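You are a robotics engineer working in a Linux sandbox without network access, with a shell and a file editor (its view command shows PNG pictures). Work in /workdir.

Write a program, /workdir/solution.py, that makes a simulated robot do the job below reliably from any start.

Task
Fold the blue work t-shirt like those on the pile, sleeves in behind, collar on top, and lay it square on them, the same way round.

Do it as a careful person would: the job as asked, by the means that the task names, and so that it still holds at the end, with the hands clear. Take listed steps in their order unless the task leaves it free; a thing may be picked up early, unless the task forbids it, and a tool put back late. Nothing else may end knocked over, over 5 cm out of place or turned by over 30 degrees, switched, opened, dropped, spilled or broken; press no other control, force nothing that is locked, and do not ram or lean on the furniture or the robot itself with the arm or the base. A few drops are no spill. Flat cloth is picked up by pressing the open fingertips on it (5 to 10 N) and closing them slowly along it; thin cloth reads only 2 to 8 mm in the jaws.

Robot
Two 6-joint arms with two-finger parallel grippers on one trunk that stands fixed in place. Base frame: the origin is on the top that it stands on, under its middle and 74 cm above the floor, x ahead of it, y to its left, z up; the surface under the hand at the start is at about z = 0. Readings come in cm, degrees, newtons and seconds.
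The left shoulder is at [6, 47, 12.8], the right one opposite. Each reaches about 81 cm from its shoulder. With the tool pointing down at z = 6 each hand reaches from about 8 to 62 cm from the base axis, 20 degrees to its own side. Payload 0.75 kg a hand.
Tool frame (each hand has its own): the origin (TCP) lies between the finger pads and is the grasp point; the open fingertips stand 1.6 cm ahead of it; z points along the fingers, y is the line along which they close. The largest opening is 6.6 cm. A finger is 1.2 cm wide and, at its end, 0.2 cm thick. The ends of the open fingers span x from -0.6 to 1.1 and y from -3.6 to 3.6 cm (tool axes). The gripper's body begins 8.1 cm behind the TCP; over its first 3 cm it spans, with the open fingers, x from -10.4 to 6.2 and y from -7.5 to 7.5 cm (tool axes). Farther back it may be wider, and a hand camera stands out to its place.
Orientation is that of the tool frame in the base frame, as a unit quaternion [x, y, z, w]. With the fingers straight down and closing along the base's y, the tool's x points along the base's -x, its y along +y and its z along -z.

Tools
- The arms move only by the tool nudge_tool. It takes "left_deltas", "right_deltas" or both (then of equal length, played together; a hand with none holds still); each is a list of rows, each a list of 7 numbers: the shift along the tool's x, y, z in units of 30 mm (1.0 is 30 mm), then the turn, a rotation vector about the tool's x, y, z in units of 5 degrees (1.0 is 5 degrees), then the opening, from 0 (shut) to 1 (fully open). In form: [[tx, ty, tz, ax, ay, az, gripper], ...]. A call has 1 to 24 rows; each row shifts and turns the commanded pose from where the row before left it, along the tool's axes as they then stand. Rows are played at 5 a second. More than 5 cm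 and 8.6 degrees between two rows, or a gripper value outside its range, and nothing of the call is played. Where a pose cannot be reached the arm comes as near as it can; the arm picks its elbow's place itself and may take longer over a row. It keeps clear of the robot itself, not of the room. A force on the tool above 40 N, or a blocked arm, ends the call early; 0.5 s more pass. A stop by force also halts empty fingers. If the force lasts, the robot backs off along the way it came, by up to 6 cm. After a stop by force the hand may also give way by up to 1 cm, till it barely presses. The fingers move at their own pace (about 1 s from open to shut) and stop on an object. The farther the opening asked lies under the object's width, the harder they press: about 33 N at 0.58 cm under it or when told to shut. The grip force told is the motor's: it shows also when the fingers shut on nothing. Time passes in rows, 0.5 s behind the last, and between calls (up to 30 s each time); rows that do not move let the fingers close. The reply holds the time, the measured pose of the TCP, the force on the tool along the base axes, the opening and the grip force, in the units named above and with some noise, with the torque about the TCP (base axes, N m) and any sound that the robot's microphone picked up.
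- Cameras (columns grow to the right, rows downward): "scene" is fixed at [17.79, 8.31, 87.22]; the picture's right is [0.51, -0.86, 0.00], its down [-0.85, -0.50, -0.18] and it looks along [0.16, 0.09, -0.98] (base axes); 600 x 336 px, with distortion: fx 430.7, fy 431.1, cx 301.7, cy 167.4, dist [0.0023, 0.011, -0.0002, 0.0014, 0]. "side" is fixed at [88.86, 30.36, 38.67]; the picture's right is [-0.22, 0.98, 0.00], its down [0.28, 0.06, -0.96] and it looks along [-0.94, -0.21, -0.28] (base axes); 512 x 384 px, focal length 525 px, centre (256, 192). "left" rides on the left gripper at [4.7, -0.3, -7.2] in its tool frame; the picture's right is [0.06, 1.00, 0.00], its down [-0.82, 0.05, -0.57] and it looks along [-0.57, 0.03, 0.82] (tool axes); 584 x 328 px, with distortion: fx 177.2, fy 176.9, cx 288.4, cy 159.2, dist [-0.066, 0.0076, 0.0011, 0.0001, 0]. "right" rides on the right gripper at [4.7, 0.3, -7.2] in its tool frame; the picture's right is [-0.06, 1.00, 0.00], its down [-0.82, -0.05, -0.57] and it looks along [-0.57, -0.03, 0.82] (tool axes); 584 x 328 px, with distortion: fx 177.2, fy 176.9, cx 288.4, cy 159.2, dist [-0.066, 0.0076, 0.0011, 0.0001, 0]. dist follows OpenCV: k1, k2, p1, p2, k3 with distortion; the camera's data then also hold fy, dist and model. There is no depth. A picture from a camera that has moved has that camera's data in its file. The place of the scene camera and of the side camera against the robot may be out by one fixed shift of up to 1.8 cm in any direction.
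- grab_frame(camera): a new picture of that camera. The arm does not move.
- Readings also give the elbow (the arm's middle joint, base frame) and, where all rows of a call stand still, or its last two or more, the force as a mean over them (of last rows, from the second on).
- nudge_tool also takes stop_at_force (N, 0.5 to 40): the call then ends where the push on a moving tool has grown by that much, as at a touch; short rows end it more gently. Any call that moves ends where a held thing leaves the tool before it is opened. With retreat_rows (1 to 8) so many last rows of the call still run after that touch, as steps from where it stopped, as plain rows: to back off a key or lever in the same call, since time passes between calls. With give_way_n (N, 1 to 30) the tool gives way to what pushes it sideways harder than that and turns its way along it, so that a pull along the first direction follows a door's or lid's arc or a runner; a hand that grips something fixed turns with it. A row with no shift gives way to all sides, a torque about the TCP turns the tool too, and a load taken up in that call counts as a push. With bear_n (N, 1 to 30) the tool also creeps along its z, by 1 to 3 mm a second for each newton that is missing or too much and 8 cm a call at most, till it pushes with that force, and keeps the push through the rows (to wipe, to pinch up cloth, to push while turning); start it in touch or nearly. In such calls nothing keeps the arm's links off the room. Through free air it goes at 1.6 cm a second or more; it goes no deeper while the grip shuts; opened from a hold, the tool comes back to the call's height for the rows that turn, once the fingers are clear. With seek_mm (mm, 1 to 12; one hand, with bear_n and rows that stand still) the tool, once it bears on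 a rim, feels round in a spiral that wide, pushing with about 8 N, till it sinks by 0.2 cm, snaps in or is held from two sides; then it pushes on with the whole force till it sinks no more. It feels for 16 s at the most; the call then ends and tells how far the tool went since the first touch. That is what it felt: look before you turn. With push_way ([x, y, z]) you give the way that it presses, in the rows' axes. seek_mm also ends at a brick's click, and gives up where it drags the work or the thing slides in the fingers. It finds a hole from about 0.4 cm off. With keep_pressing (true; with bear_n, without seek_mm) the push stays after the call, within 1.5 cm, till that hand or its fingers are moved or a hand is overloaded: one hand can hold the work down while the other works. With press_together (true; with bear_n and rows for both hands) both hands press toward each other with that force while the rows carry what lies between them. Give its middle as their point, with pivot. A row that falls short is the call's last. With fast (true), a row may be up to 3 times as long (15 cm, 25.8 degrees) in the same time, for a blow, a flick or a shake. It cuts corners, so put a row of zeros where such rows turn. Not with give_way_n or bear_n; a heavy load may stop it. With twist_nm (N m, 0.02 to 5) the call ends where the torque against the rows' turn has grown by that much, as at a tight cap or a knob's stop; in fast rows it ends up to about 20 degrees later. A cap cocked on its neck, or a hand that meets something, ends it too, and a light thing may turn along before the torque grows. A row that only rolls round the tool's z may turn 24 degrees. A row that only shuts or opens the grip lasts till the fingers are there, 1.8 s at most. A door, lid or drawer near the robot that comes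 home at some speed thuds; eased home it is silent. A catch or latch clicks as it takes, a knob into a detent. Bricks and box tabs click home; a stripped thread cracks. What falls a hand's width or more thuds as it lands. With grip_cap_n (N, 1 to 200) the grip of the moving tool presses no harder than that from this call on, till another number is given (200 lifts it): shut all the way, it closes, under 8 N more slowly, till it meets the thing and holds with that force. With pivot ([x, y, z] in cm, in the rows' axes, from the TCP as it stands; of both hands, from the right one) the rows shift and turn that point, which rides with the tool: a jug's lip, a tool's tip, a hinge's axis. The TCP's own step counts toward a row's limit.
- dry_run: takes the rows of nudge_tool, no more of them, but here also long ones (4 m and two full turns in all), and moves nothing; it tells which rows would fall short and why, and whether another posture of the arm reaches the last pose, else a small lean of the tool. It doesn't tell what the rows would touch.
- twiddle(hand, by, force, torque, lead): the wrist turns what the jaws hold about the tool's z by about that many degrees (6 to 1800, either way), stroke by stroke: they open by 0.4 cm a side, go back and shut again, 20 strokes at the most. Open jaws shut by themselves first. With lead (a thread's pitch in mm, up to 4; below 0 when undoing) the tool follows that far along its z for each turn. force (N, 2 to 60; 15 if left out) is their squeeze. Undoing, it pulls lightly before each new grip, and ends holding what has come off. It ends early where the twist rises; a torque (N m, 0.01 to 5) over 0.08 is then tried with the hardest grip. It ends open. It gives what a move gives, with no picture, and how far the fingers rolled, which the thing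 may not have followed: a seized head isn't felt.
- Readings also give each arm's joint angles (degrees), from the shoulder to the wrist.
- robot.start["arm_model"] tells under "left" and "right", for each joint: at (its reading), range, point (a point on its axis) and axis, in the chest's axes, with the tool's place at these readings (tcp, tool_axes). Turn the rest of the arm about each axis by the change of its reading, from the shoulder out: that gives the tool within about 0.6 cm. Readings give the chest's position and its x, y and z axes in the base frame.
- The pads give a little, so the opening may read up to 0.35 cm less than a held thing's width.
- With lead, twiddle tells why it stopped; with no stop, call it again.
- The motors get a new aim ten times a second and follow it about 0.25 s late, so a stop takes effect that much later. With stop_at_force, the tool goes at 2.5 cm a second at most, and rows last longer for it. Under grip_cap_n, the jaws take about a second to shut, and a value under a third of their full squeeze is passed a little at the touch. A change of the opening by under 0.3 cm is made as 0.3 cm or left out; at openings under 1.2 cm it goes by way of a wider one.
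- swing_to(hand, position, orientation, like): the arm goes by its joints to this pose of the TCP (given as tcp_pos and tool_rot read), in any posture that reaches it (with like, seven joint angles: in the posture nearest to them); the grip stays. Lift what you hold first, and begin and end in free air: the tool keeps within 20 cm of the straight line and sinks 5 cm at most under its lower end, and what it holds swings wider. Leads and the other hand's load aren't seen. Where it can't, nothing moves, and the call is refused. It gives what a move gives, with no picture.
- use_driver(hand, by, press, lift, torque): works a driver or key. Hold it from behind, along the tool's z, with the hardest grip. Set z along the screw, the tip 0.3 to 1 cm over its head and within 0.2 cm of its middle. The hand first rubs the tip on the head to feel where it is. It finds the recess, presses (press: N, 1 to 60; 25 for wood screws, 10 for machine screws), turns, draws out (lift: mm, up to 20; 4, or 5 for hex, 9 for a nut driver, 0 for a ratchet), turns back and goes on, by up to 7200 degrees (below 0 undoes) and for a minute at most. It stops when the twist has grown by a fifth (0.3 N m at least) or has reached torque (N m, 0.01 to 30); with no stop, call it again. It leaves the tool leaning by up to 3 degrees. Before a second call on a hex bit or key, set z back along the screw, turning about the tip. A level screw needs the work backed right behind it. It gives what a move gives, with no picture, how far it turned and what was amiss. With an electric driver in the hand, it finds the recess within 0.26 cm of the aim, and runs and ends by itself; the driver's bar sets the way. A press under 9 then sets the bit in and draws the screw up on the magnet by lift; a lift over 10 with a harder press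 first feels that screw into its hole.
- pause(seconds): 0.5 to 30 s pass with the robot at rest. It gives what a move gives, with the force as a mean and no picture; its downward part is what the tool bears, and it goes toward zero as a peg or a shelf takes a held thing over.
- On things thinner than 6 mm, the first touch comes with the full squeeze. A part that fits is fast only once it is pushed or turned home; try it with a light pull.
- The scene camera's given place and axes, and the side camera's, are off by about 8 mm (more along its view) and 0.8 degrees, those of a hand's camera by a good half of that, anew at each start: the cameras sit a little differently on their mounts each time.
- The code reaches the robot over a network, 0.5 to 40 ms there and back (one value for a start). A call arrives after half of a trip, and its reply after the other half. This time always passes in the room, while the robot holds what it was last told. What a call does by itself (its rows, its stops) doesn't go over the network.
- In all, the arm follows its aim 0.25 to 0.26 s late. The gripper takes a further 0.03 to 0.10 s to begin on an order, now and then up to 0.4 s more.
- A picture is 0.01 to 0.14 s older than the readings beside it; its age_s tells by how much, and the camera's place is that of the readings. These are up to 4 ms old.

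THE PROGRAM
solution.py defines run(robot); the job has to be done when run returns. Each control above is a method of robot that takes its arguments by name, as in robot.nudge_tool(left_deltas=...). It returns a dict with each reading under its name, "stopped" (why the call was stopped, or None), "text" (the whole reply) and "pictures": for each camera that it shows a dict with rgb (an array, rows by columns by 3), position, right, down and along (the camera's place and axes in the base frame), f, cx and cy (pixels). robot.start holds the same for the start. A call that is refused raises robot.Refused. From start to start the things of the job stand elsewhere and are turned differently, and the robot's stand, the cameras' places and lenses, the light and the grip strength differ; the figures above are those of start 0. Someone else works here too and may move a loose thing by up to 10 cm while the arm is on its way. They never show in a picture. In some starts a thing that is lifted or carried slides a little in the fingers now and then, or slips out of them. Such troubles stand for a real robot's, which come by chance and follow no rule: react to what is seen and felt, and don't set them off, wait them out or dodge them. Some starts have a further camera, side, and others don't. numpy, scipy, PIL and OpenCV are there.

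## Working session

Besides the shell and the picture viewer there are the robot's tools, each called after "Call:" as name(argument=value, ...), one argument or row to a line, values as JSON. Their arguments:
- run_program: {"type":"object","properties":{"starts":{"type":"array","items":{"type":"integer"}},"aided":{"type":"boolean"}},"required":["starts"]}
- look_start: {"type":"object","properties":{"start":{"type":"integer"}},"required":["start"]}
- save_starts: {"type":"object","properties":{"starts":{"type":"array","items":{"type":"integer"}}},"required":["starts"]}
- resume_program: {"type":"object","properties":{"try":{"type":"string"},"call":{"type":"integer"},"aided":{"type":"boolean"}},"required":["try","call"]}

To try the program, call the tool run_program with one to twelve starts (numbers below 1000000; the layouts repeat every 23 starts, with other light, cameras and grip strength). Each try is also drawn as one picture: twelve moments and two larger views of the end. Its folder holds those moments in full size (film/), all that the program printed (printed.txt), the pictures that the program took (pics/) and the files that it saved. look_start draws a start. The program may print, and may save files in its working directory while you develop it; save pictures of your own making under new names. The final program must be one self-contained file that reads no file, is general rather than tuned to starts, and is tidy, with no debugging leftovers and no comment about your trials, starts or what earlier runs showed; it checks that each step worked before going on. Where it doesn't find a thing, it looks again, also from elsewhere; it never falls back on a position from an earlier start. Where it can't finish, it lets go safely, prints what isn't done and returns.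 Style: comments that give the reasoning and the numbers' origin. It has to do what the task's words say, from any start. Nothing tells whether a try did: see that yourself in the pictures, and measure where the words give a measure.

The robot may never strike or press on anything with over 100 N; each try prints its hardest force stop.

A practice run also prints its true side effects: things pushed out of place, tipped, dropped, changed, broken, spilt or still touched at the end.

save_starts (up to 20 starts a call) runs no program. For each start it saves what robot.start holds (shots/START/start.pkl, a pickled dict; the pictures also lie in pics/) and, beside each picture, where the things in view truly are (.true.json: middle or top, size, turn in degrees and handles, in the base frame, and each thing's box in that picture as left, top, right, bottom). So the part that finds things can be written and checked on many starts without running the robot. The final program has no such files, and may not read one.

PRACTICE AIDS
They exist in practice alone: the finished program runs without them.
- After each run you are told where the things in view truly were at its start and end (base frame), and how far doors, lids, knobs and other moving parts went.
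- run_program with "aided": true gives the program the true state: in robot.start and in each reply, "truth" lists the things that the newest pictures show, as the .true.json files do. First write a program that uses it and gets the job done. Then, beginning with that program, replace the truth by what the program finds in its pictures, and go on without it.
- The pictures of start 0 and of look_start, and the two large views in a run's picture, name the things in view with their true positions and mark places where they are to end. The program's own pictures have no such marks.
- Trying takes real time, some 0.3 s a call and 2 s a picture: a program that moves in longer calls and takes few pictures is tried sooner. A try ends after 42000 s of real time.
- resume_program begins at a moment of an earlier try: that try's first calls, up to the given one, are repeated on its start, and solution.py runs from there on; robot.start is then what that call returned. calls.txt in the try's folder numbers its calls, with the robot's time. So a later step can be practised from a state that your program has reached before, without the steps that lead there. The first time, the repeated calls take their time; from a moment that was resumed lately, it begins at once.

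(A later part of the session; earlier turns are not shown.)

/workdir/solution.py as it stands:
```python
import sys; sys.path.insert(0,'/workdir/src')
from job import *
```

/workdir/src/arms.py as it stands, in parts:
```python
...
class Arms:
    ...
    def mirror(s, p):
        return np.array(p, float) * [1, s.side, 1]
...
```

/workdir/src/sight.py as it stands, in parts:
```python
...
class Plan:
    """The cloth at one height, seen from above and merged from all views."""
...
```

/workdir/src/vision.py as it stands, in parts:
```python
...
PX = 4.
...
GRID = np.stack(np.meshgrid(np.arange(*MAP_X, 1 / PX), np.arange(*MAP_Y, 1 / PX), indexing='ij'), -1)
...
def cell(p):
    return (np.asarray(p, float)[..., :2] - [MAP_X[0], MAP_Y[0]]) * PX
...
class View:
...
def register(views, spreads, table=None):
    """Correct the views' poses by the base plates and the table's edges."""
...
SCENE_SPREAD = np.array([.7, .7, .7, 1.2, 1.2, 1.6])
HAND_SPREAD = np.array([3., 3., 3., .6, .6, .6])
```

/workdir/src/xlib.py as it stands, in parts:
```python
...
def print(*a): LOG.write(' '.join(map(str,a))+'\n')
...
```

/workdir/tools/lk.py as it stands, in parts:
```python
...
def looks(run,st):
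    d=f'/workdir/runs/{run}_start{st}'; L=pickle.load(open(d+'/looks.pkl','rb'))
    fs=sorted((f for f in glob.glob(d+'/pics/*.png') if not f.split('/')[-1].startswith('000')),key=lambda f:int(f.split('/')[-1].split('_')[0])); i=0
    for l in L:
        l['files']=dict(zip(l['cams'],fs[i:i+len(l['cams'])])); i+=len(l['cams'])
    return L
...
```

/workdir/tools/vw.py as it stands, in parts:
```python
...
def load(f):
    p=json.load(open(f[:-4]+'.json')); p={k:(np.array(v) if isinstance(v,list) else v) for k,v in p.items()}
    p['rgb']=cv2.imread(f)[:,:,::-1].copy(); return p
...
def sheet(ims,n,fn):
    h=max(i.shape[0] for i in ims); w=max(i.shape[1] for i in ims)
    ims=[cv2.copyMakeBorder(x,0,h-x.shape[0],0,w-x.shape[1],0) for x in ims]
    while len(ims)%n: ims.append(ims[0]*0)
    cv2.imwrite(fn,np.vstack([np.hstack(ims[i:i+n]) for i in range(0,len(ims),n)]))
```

View /workdir/out/a.png

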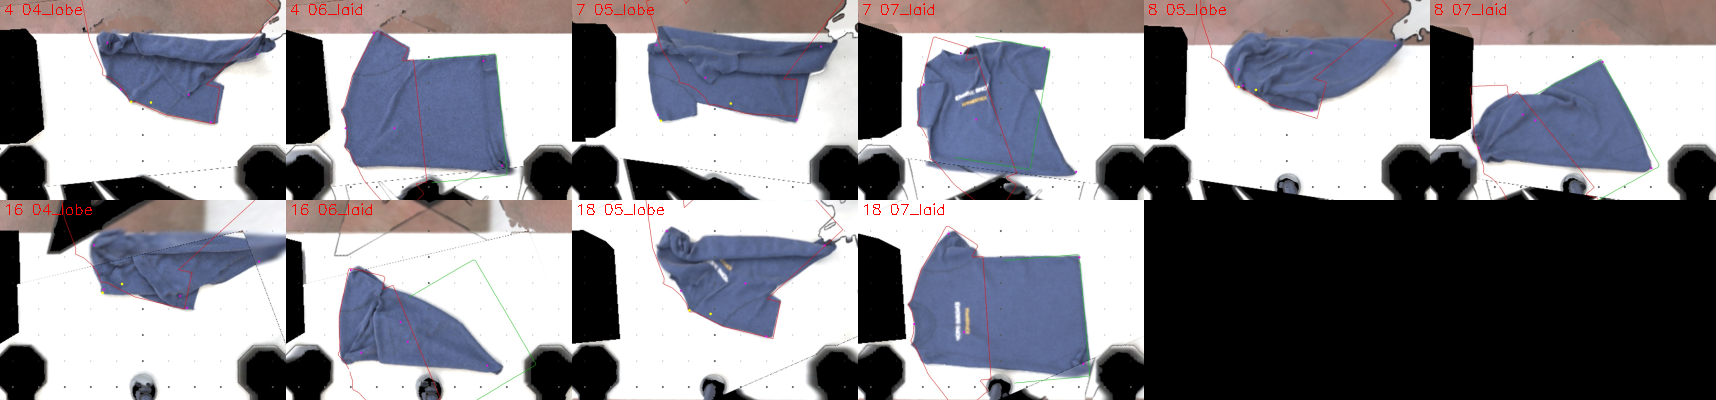

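```bash
cd /workdir; python - <<'E'
import pickle
s=pickle.load(open('shots/0/start.pkl','rb'))
m=s['arm_model']['left']
print(m.keys() if hasattr(m,'keys') else type(m))
for j in (m['joints'] if 'joints' in m else m): print(j)
print([k for k in s])
E
grep -B3 -A2 "out of reach\|fell short" runs/010_start7/log.txt | cut -c1-260 | tail -8; head -5 runs/010_start3/calls.txt | cut -c1-200; cat tools/mock.py
```

```text
dict_keys(['at', 'range', 'point', 'axis', 'slides', 'tcp', 'tool_axes'])
at
range
point
axis
slides
tcp
tool_axes
['stopped', 'text', 'time', 'left_tcp_pos', 'left_tool_rot', 'left_contact_force', 'left_torque', 'left_opening', 'left_grip_force', 'left_joint angles', 'left_elbow', 'right_tcp_pos', 'right_tool_rot', 'right_contact_force', 'right_torque', 'right_opening', 'right_grip_force', 'right_joint angles', 'right_elbow', 'chest position', 'chest axes', 'pictures', 'arm_model']
  # truth {'centre': [25.2, 8.1, 39.2], 'own_corners': [[23.3, 4.6, 6.9], [21.3, -3.5, 4.1], [28.9, 2.0, 47.3], [25.5, 14.3, 48.7]], 'neck': [30.4, 12.1, 65.8], 'lies_open': 0.09, 'top_z': 68.9} None None
  # 21 above
t=237.9 w=1975 n=12 P[53.7, 21.3, 36.8, -218.4] t41 e[-18.5, -1.1, 18.3] F[-4.0, 3.0, -9.0] o0.28 N[55.0, 0.7, 36.8, -86.3] t74 e[-16.6, -1.2, 17.2] F[0.0, -0.0, 4.0] o0.24
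    >> ['left hand out of reach, approached as far as the arm can: row 5 (row 5: joint 6 at its end (1 is at the shoulder); short by 2.2 cm and 3.0 degrees)']
STOPPED a row fell short
  # truth {'centre': [34.3, 9.7, 28.8], 'own_corners': [[23.0, 4.8, 6.6], [22.8, -4.1, 3.6], [42.3, 2.7, 35.5], [35.0, 16.3, 36.2]], 'neck': [41.8, 11.7, 53.2], 'lies_open': 0.17, 'top_z': 58.9} None None
  # 22 stopped
1 0.8 s nudge_tool
2 2.5 s nudge_tool
3 2.5 s grab_frame
4 2.6 s grab_frame
5 2.6 s grab_frame
"""kinematic stand-in, to catch coding errors only"""
import sys,os,pickle,json,numpy as np,importlib.util
from scipy.spatial.transform import Rotation as Rot
class Mock:
    class Refused(Exception): pass
    def __init__(s,st,truths=None):
        s.start=pickle.load(open(f'/workdir/shots/{st}/start.pkl','rb')); s.s={k:v for k,v in s.start.items() if k!='pictures'}
        s.truth=json.load(open(f'/workdir/shots/{st}/pics/000_scene.true.json'))['things']; s.start['truth']=s.truth; s.truths=truths or {}; s.k=0
    def nudge_tool(s,left_deltas=None,right_deltas=None,fast=False,**kw):
        s.s=dict(s.s)
        for h,rows in(('left',left_deltas),('right',right_deltas)):
            if not rows: continue
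            assert len(rows)<=24
            p=np.array(s.s[h+'_tcp_pos']); R=Rot.from_quat(s.s[h+'_tool_rot'])
            for r in rows:
                r=np.array(r); m=3 if fast else 1
                assert np.linalg.norm(r[:3])*3<=5*m and np.linalg.norm(r[3:6])*5<=8.6*m and 0<=r[6]<=1,r
                p=p+R.apply(r[:3]*3); R=R*Rot.from_rotvec(np.radians(r[3:6]*5))
            s.s[h+'_tcp_pos']=p.tolist(); s.s[h+'_tool_rot']=R.as_quat().tolist(); s.s[h+'_opening']=max(.25,round(r[6]*6.6,2)); n=len(rows)
        s.s['time']=round(s.s['time']+.2*n+.5,1); s.s['stopped']=None; s.s['text']='time'
        return s.s
    def grab_frame(s,camera):
        if camera=='scene':
            s.k+=1
            if s.k in s.truths: [t for t in s.truth if t['name'].startswith('blue')][0].update(s.truths[s.k])
        return {'pictures':{camera:s.start['pictures'][camera]},'truth':s.truth}
def go(st,truths=None):
    d=f'/tmp/mock_start{st}'; os.system(f'rm -rf {d}; mkdir -p {d}'); os.chdir(d)
    sp=importlib.util.spec_from_file_location('sol','/workdir/solution.py'); m=importlib.util.module_from_spec(sp); sp.loader.exec_module(m)
    m.run(Mock(st%23,truths))
```

```bash
cd /workdir; python - <<'E'
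import pickle
s=pickle.load(open('shots/0/start.pkl','rb'))
for h in ('left','right'):
    m=s['arm_model'][h]
    print(h,m['at'],m['range'])
E
grep "^t=" runs/010_start7/log.txt | tail -4 | cut -c1-220;  grep "^t=" runs/010_start3/log.txt | tail -22 | head -14| cut -c1-220
```

```text
left [19.67, -3.97, 0.0, 90.86, -0.1, 93.95, 19.51] [[-175.0, 175.0], [-104.0, 70.0], [0.0, 0.0], [2.0, 178.0], [-175.0, 175.0], [-105.0, 126.0], [-175.0, 175.0]]
right [61.91, 33.92, 0.0, 27.89, 0.05, 119.14, 61.68] [[-175.0, 175.0], [-104.0, 70.0], [0.0, 0.0], [2.0, 178.0], [-175.0, 175.0], [-105.0, 126.0], [-175.0, 175.0]]
t=229.0 w=1891 n=19 P[13.9, -13.7, 1.1, -117.4] t7 e[0.5, -0.5, 1.0] F[-0.0, 6.0, 7.0] o0.4 N[33.3, -8.7, 1.0, 14.6] t0 e[0.6, 0.4, 1.1] F[-2.0, -1.0, 12.0] o0.84
t=234.3 w=1943 n=24 P[25.3, 8.3, 66.0, -218.4] t95 e[0.0, -0.4, -0.6] F[4.0, -12.0, 15.0] o0.28 N[26.7, -12.3, 66.0, -86.3] t92 e[0.4, 0.5, -0.7] F[4.0, 4.0, 2.0] o0.24
t=236.4 w=1961 n=8 P[25.2, 19.4, 65.9, -218.4] t85 e[-0.1, -0.2, -0.5] F[2.0, -4.0, 0.0] o0.28 N[26.5, -1.1, 65.9, -86.3] t103 e[0.0, 0.0, -0.4] F[-3.0, -11.0, -12.0] o0.24
t=237.9 w=1975 n=12 P[53.7, 21.3, 36.8, -218.4] t41 e[-18.5, -1.1, 18.3] F[-4.0, 3.0, -9.0] o0.28 N[55.0, 0.7, 36.8, -86.3] t74 e[-16.6, -1.2, 17.2] F[0.0, -0.0, 4.0] o0.24
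t=116.9 w=1059 n=14 N[37.0, -69.0, 2.5, 101.7] t0 e[0.0, 0.3, -0.3] F[-7.0, 5.0, 0.0] o0.25
t=118.9 w=1072 n=7 N[37.0, -69.0, 14.5, 101.7] t0 e[0.1, 0.2, -1.2] F[1.0, -2.0, -6.0] o2.95
t=122.2 w=1074 n=14 P[38.6, 70.5, 3.6, 89.5] t0 e[0.2, -0.2, 0.2] F[2.0, 2.0, 4.0] o6.59
t=126.3 w=1082 n=18 P[36.9, 26.0, 3.6, 90.0] t0 e[0.1, 0.5, -0.2] F[-10.0, 7.0, 0.0] o6.59
t=129.9 w=1084 n=15 P[30.0, 50.0, 40.0, -90.0] t4 e[0.1, -0.2, -0.5] F[0.0, -0.0, -8.0] o6.59
t=131.0 w=1085 n=3 P[30.0, 50.0, 40.0, -90.0] t4 e[0.1, -0.1, -0.5] F[-0.0, -1.0, -7.0] o6.59 N[30.0, -50.0, 40.0, 90.0] t4 e[0.0, -0.0, -0.8] F[1.0, 1.0, -4.0] o6.59
t=133.7 w=1090 n=8 P[57.0, 10.0, 3.6, -1.7] t14 e[0.4, 0.3, 0.9] F[3.0, -1.0, 8.0] o6.59
t=135.2 w=1101 n=5 P[46.9, 11.1, 3.6, 0.0] t0 e[0.3, 0.3, -1.4] F[17.0, -14.0, -2.0] o6.59
t=137.7 w=1104 n=9 P[30.0, 50.0, 40.0, -90.0] t4 e[0.1, -0.1, -0.5] F[0.0, -0.0, -8.0] o6.59
t=140.3 w=1107 n=8 P[4.9, 9.9, 3.6, -1.3] t0 e[0.1, 0.0, -0.0] F[0.0, -3.0, 4.0] o6.59
t=141.9 w=1113 n=5 P[10.9, 9.4, 3.6, -0.0] t0 e[-0.2, 0.4, -0.5] F[-2.0, 12.0, -0.0] o6.59
t=144.2 w=1115 n=9 P[30.0, 50.0, 40.0, -90.0] t4 e[-0.3, -0.2, -0.4] F[-6.0, -0.0, -11.0] o6.59
t=155.2 w=1219 n=18 P[38.9, -8.0, 1.1, -44.1] t15 e[0.4, -0.2, 0.4] F[0.0, -1.0, 8.0] o0.34 N[15.8, -12.9, 1.0, 11.9] t0 e[0.5, 0.7, 1.0] F[0.0, -2.0, 19.0] o0.35
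t=160.6 w=1270 n=24 P[26.5, 10.1, 66.0, 31.6] t94 e[-0.2, -0.9, -0.8] F[4.0, -8.0, 10.0] o0.28 N[25.5, -14.1, 66.0, 87.7] t89 e[-0.1, 0.2, -0.4] F[1.0, 1.0, 4.0] o0.27
```

```bash
cd /workdir; cp -r src /tmp/src_010; mkdir -p old; cp -r src old/src_010; python - <<'E'
import pickle,numpy as np,json
P=np.array([pickle.load(open(f'shots/{s}/start.pkl','rb'))['pictures']['scene']['position'] for s in range(23)])
print(P.min(0),P.max(0))
import sys; sys.path[:0]=['tools','src']
L=pickle.load(open('runs/010_start3/looks.pkl','rb'))
print(L[19]['truth']); print(L[7]['truth']['tee'])
for s in range(23):
    T=json.load(open(f'shots/{s}/pics/000_scene.true.json'))['things']
    t=[t for t in T if t['name'].startswith('blue')]
    if t: t=t[0]; print(s,t['centre'][:2],[np.round(k[:2]).astype(int).tolist() for k in t['own_corners'][:2]],end=' | ')
E
```

```text
[-19.4  -23.09  83.22] [ 33.93  13.79 141.64]
{'tee': {'name': 'blue work t-shirt', 'centre': [30.7, -10.4, 7.2], 'corners': [[48.4, -23.7, 3.8], [46.5, 4.1, 2.9], [20.2, 6.0, 5.6], [19.0, -25.6, 7.5]], 'top_z': 14.4, 'own_corners': [[43.6, 2.1, 0.4], [48.3, -16.7, 6.1], [23.9, -12.9, 6.4], [27.0, 4.7, 0.8]], 'lies_open': 0.28, 'neck': [36.7, -11.6, 9.2]}}
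{'name': 'blue work t-shirt', 'centre': [27.8, -1.3, 0.5], 'corners': [[57.7, -21.2, 2.0], [49.6, 32.9, 1.5], [4.9, 30.5, 1.6], [7.9, -28.3, 0.7]], 'top_z': 3.3, 'own_corners': [[48.5, 32.7, 0.7], [8.0, 31.2, 3.3], [23.0, -14.1, 0.1], [58.2, -20.7, 1.0]], 'lies_open': 0.84, 'neck': [23.7, -31.3, 0.2]}
0 [41.1, 7.0] [[39, 0], [49, 19]] | 1 [34.8, -17.4] [[37, -24], [34, -3]] | 2 [21.3, 22.8] [[24, 29], [13, 11]] | 3 [23.5, 16.2] [[25, 23], [18, 3]] | 4 [40.3, 4.9] [[41, -2], [42, 19]] | 5 [39.6, -20.9] [[38, -28], [46, -8]] | 6 [27.3, 21.1] [[24, 15], [37, 32]] | 7 [35.7, -14.6] [[37, -21], [36, 0]] | 8 [28.5, -20.9] [[27, -28], [35, -8]] | 9 [36.6, -12.4] [[37, -19], [39, 2]] | 10 [39.1, -16.7] [[37, -24], [46, -4]] | 11 [38.2, -12.9] [[39, -20], [39, 1]] | 12 [24.9, 26.9] [[23, 34], [25, 13]] | 13 [40.6, -16.0] [[42, -23], [41, -2]] | 14 [22.0, 23.3] [[23, 30], [17, 10]] | 15 [36.2, -24.2] [[38, -31], [36, -10]] | 16 [35.9, 14.9] [[37, 8], [37, 29]] | 17 [39.8, -12.8] [[38, -20], [47, 0]] | 18 [23.9, 25.2] [[23, 32], [22, 11]] | 19 [23.8, 19.5] [[27, 26], [14, 9]] | 20 [32.1, -16.7] [[32, -24], [35, -3]] | 21 [29.8, 10.6] [[27, 4], [38, 22]] | 22 [34.6, -17.4] [[36, -24], [34, -3]] | 
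```

```bash
cd /workdir; cat tools/vw.py | head -30; cat > tools/rp.py <<'E'
"""replay of a look: Plan from saved pictures"""
import sys,json; sys.path[:0]=['/workdir/tools','/workdir/src']
from lk import looks
from sight import *
def pic(f):
    d=json.load(open(f[:-4]+'.json')); d=d.get('camera',d) if isinstance(d.get('camera'),dict) else d
    d['rgb']=cv2.imread(f)[:,:,::-1]; return d
def views_of(run,st,k,L=None):
    L=L or looks(run,st); l0,l=L[0],L[k]
    V0=[View(pic(f),l0['side']) for f in l0['files'].values()]
    register(V0,np.array([SCENE_SPREAD]+[HAND_SPREAD]*(len(V0)-1)))
    sc=V0[0]
    if l0['side']!=l['side']: sc.mirror()
    V=[View(pic(f),l['side']) for c,f in l['files'].items() if c!='side']
    V[0].pos,V[0].axes=sc.pos,sc.axes
    if len(V)>1: register(V[1:],np.array([HAND_SPREAD]*(len(V)-1)),l['table'])
    return V,l
def plan_of(run,st,k,L=None,**kw):
    V,l=views_of(run,st,k,L); kw.setdefault('pile',l['pile'])
    return Plan(V,l['table'],**kw),l
E
python - <<'E'
import sys,pickle; sys.path[:0]=['/workdir/tools','/workdir/src']
from rp import *
for s in range(23):
    p=pickle.load(open(f'shots/{s}/start.pkl','rb'))['pictures']['scene']['position']
    print(s,np.round(p).astype(int).tolist(),end=' ')
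print()
for st in [0,3,4,7,8,9,11,12,13,14,16,18]:
    L=looks('010',st); k=[i for i,l in enumerate(L) if l['tag']=='heap'][0]
    plan,l=plan_of('010',st,k,L)
    K=[np.array(q[:2])*[1,l['side']] for q in l['truth']['tee']['own_corners']]
    c=GRID[plan.cloth].mean(0); out=[]
    for sg in (2,4,7):
        around=np.where(plan.cloth,cv2.GaussianBlur(plan.cloth.astype(np.float32),(0,0),sg*PX),9); T=[]
        for _ in range(3):
            i=np.unravel_index(around.argmin(),around.shape); tip=GRID[i]
            T.append(('*' if np.linalg.norm(tip-K[1])<4 else '')+f'{around[i]:.2f}/{np.linalg.norm(tip-c):.0f}'); around[np.linalg.norm(GRID-tip,axis=-1)<8]=9
        out.append(' '.join(T))
    print(st,' | '.join(out))
E
```

```text
import json, numpy as np, cv2, glob
def load(f):
    p=json.load(open(f[:-4]+'.json')); p={k:(np.array(v) if isinstance(v,list) else v) for k,v in p.items()}
    p['rgb']=cv2.imread(f)[:,:,::-1].copy(); return p
def proj(p,P):
    R=np.array([p['right'],p['down'],p['along']]); q=(np.atleast_2d(P)-p['position'])@R.T
    x=q[:,0]/q[:,2];y=q[:,1]/q[:,2]; r=x*x+y*y
    d=p.get('dist',[0]*5); k=1+d[0]*r+d[1]*r*r
    o=np.c_[p['f']*x*k+p['cx'],p.get('fy',p['f'])*y*k+p['cy']]; o[(q[:,2]<1)|(r>6)]=-99
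    return o
def plane(p,o,du,dv,nu,nv,s):
    g=np.mgrid[0:int(nv*s),0:int(nu*s)].astype(float)/s
    P=np.array(o)+g[1].reshape(-1,1)*du+g[0].reshape(-1,1)*dv
    px=proj(p,P).reshape(*g[0].shape,2).astype(np.float32)
    return cv2.remap(p['rgb'][:,:,::-1],px[...,0],px[...,1],cv2.INTER_CUBIC)
def top(p,x0=70,x1=0,y0=45,y1=-45,s=10,z=0.5,grid=10,gain=1.3):
    im=plane(p,[x0,y0,z],np.array([0,-1,0]),np.array([-1,0,0]),y0-y1,x0-x1,s)
    im=np.clip(im*gain,0,255).astype(np.uint8)
    if grid:
        for x in range(-30,90,grid):
            for y in range(-100,101,grid): cv2.circle(im,(int((y0-y)*s),int((x0-x)*s)),3 if x*y==0 else 1,(0,0,255),-1)
    return im
def sheet(ims,n,fn):
    h=max(i.shape[0] for i in ims); w=max(i.shape[1] for i in ims)
    ims=[cv2.copyMakeBorder(x,0,h-x.shape[0],0,w-x.shape[1],0) for x in ims]
    while len(ims)%n: ims.append(ims[0]*0)
    cv2.imwrite(fn,np.vstack([np.hstack(ims[i:i+n]) for i in range(0,len(ims),n)]))
0 [18, 8, 87] 1 [10, -3, 109] 2 [-4, -11, 108] 3 [10, -13, 111] 4 [7, -3, 85] 5 [3, 12, 102] 6 [-1, -23, 101] 7 [5, -2, 83] 8 [-5, 7, 109] 9 [21, 2, 105] 10 [4, -20, 103] 11 [4, 9, 104] 12 [2, -3, 110] 13 [-14, -6, 142] 14 [10, 14, 108] 15 [-1, -13, 106] 16 [34, 11, 84] 17 [-19, 9, 136] 18 [5, 10, 105] 19 [12, -10, 107] 20 [-17, -10, 133] 21 [10, 5, 83] 22 [7, 2, 106] 
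0 *0.33/13 0.33/13 0.34/14 | 0.31/14 *0.31/13 0.34/13 | 0.29/14 *0.31/13 0.32/13
3 *0.31/14 0.34/15 0.38/13 | *0.28/14 0.31/15 0.35/14 | 0.28/15 *0.29/14 0.31/14
4 0.32/14 0.34/13 *0.35/13 | 0.32/14 *0.33/13 0.35/13 | 0.30/14 *0.32/13 0.34/13
7 *0.31/14 0.32/14 0.38/14 | *0.28/14 0.31/14 0.36/13 | *0.29/14 0.30/14 0.33/13
8 *0.32/14 0.34/14 0.39/13 | *0.28/14 0.32/14 0.38/13 | *0.28/14 0.30/14 0.34/13
9 0.31/14 *0.32/13 0.37/13 | *0.29/13 0.30/14 0.37/13 | 0.28/14 *0.29/13 0.33/13
11 *0.32/14 0.34/14 0.38/14 | *0.29/14 0.32/14 0.36/14 | *0.29/14 0.30/14 0.33/14
12 0.30/14 *0.33/13 0.34/15 | *0.30/13 0.30/14 0.31/15 | 0.28/15 *0.29/13 0.30/14
13 0.13/47 0.25/52 *0.32/12 | 0.13/47 0.22/52 0.27/44 | 0.11/47 0.14/52 0.16/44
14 0.16/52 0.21/45 *0.30/8 | 0.13/52 0.18/45 *0.28/8 | 0.11/52 0.13/45 0.18/39
16 *0.32/13 0.34/13 0.34/13 | *0.31/13 0.32/14 0.34/13 | 0.29/14 *0.31/13 0.32/13
18 *0.31/14 0.35/15 0.36/13 | *0.28/14 0.31/15 0.34/14 | 0.28/15 *0.29/14 0.30/14
```

```bash
cd /workdir; python - <<'E'
import sys,pickle; sys.path[:0]=['/workdir/tools','/workdir/src']
from rp import *
from vw import sheet
ims=[];im2=[]
for st in [0,3,4,7,8,9,11,12,13,14,16,18]:
    L=looks('010',st); k=[i for i,l in enumerate(L) if l['tag']=='heap'][0]
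    out=[]
    for z in (.4,1.5):
        plan,l=plan_of('010',st,k,L,hanging=True,z=z)
        K=[np.array(q[:2])*[1,l['side']] for q in l['truth']['tee']['own_corners']]
        near=np.linalg.norm(GRID-np.array(l['truth']['tee']['centre'][:2])*[1,l['side']],axis=-1)<25
        for sg in (3,):
            around=np.where(plan.cloth&near,cv2.GaussianBlur(plan.cloth.astype(np.float32),(0,0),sg*PX),9); T=[]
            for _ in range(3):
                i=np.unravel_index(around.argmin(),around.shape); tip=GRID[i]
                T.append(('*' if np.linalg.norm(tip-K[1])<4 else '')+f'{around[i]:.2f}'); around[np.linalg.norm(GRID-tip,axis=-1)<8]=9
            out.append(' '.join(T))
    print(st,' | '.join(out))
    im=np.clip(plan.rgb*300,0,255).astype(np.uint8)[:,:,::-1].copy()
    if st in (13,14):
        a=im.copy(); a[plan.cloth&(plan.distance>-.5)]=(0,0,255); im2.append(cv2.resize(a[::-1,::-1],None,fx=.75,fy=.75))
    c=cell(np.array(l['truth']['tee']['centre'][:2])*[1,l['side']]).astype(int)
    cv2.circle(im,tuple(cell(K[1])[::-1].astype(int).tolist()),2,(0,0,255),-1)
    ims.append(cv2.resize(im[c[0]-75:c[0]+75,c[1]-75:c[1]+75][::-1,::-1],(200,200)))
sheet(ims,6,'out/b.png'); sheet(im2,2,'out/c.png')
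cv2.imwrite('out/a.png',np.vstack([cv2.imread('out/b.png'),cv2.imread('out/c.png')]))
E
```

```text
0 *0.30 0.31 0.33 | *0.29 0.29 0.32
3 *0.29 0.32 0.37 | *0.28 0.30 0.37
4 0.29 *0.29 0.34 | 0.30 *0.31 0.32
7 *0.28 0.31 0.35 | *0.28 0.31 0.34
8 *0.31 0.33 0.37 | *0.28 0.31 0.37
9 *0.30 0.30 0.35 | *0.30 0.31 0.37
11 *0.29 0.31 0.34 | *0.30 0.32 0.33
12 *0.31 0.34 0.37 | 0.27 *0.29 0.36
13 *0.30 0.31 0.33 | *0.30 0.32 0.33
14 *0.28 0.31 0.36 | *0.28 0.29 0.36
16 *0.29 0.33 0.34 | *0.28 0.35 0.35
18 *0.27 0.31 0.36 | 0.27 *0.29 0.37
```

View /workdir/out/a.png

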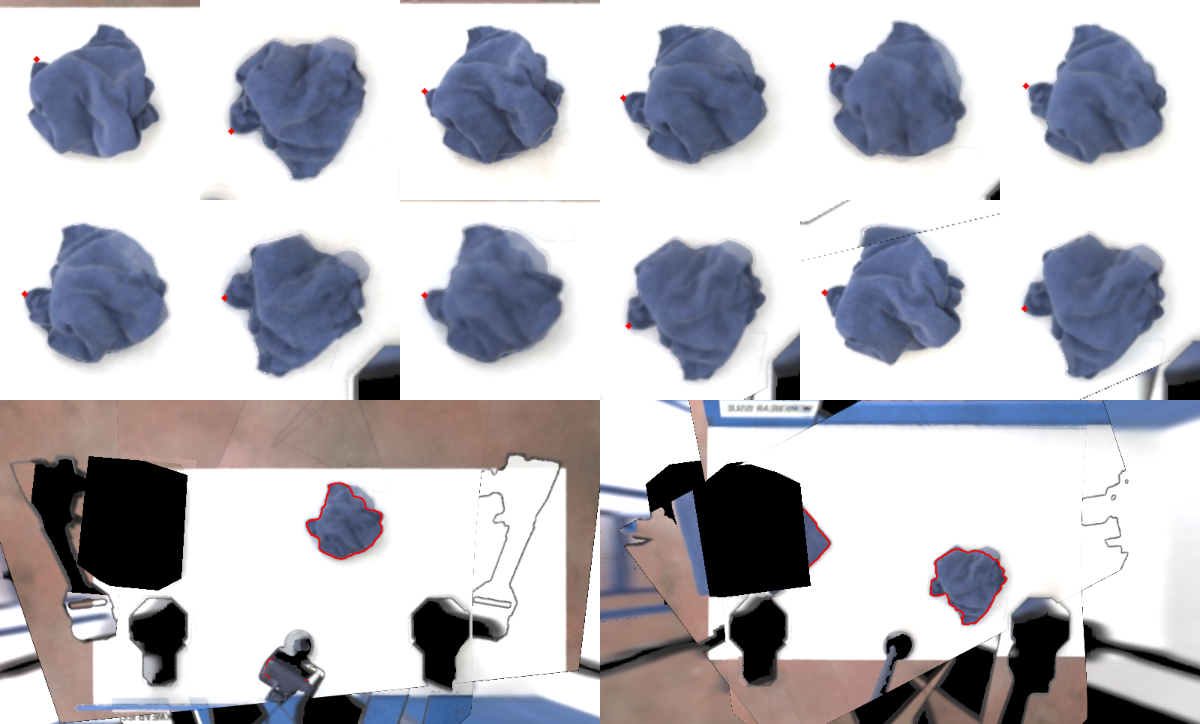

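```bash
cd /workdir; grep -v truth runs/010_start14/log.txt | cut -c1-170 | head -24; python tools/lk.py 010 None,heap scene,right 4 400 0,0,1,1 14 2>/dev/null; python - <<'E'
import sys; sys.path[:0]=['/workdir/tools','/workdir/src']
from rp import *
from vw import sheet
L=looks('010',14); ims=[]
for l in L[:5]:
    for c in ('scene','right'):
        if c in l['files']: ims.append(cv2.resize(cv2.imread(l['files'][c]),(360,202)))
sheet(ims,4,'out/a.png')
E
```

```text
t=0.7 w=0 n=1 P[30.8, 38.8, 31.8, -0.0] t0 e[0.0, 0.0, 0.0] F[1.0, -1.0, 2.0] o6.59 N[39.6, -47.0, 28.0, 0.2] t0 e[-0.1, 0.0, -0.6] F[-3.0, 1.0, -6.0] o6.59
t=2.5 w=1 n=6 P[30.0, 50.0, 40.0, -90.0] t4 e[-0.0, 0.0, -0.1] F[-6.0, -1.0, -10.0] o6.59 N[30.0, -50.0, 40.0, 90.0] t4 e[0.2, 0.0, -0.4] F[1.0, 0.0, -6.0] o6.59
  # table [nan, 4.9, 64.6, nan] pile [28.2, 18.1, 273.3] 1.0
t=5.5 w=5 n=8 P[6.7, 17.9, 3.6, 3.3] t0 e[0.2, 0.0, -0.0] F[-0.0, -1.0, 4.0] o6.59
t=7.4 w=8 n=7 P[18.7, 19.7, 3.6, 0.0] t0 e[0.0, 0.4, -0.3] F[-5.0, 9.0, -0.0] o6.59
t=9.5 w=10 n=8 P[30.0, 50.0, 40.0, -90.0] t4 e[-0.2, -0.1, -0.2] F[-5.0, 0.0, -10.0] o6.59
  # pile [37.5, 20.1, -86.4] wanted [37.3, 18.6, 270.0] 1.0
t=12.3 w=13 n=8 P[37.5, 2.3, 3.6, -86.4] t0 e[0.2, -0.0, 0.2] F[0.0, -2.0, 4.0] o6.59
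t=15.6 w=19 n=14 P[36.1, 37.6, 3.6, -90.0] t0 e[0.4, -0.4, 0.0] F[12.0, -7.0, -0.0] o6.58
t=17.3 w=22 n=6 P[30.0, 50.0, 40.0, -90.0] t4 e[0.1, -0.1, -0.5] F[-1.0, 0.0, -7.0] o6.59
  # pile [37.1, 48.1, -85.6] wanted [37.3, 52.6, -90.0] 1.0
t=19.6 w=25 n=6 P[35.2, 30.1, 3.6, -85.6] t0 e[0.1, 0.0, 0.5] F[1.0, -0.0, 4.0] o6.59
t=21.1 w=27 n=4 P[34.6, 37.5, 3.6, -87.9] t0 e[0.1, -0.3, -0.0] F[10.0, -5.0, -0.0] o6.59
t=22.8 w=29 n=6 P[30.0, 50.0, 40.0, -90.0] t4 e[-0.1, 0.3, -0.1] F[-6.0, -1.0, -10.0] o6.59
  # pile [37.2, 46.4, -85.9] wanted [37.3, 52.6, -87.9] 1.0
t=25.2 w=32 n=6 P[35.6, 28.4, 3.6, -85.9] t0 e[0.2, 0.1, 0.6] F[0.0, -2.0, 4.0] o6.59
t=26.9 w=35 n=6 P[34.7, 37.6, 3.6, -89.0] t0 e[0.2, -0.5, 0.0] F[11.0, -6.0, 1.0] o6.59
t=28.6 w=37 n=6 P[30.0, 50.0, 40.0, -90.0] t4 e[-0.1, -0.2, -0.2] F[-4.0, -1.0, -8.0] o6.59
  # pile [37.1, 46.6, -84.7] wanted [37.3, 52.6, -89.0] 1.0
t=30.9 w=40 n=6 P[35.5, 28.6, 3.6, -84.7] t0 e[0.4, -0.1, 0.6] F[2.0, -1.0, 4.0] o6.59
t=32.4 w=43 n=5 P[34.6, 37.5, 3.6, -87.7] t0 e[0.3, -0.6, 0.0] F[11.0, -6.0, 0.0] o6.59
t=34.1 w=44 n=6 P[30.0, 50.0, 40.0, -90.0] t4 e[-0.1, -0.0, -0.2] F[-6.0, -0.0, -9.0] o6.59
  # pile [37.3, 46.3, -83.3] wanted [37.3, 52.6, -87.7] 0.98
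t=36.5 w=48 n=6 P[36.0, 28.2, 3.6, -83.3] t0 e[0.3, 0.1, 0.3] F[1.0, -1.0, 4.0] o6.59
2
```

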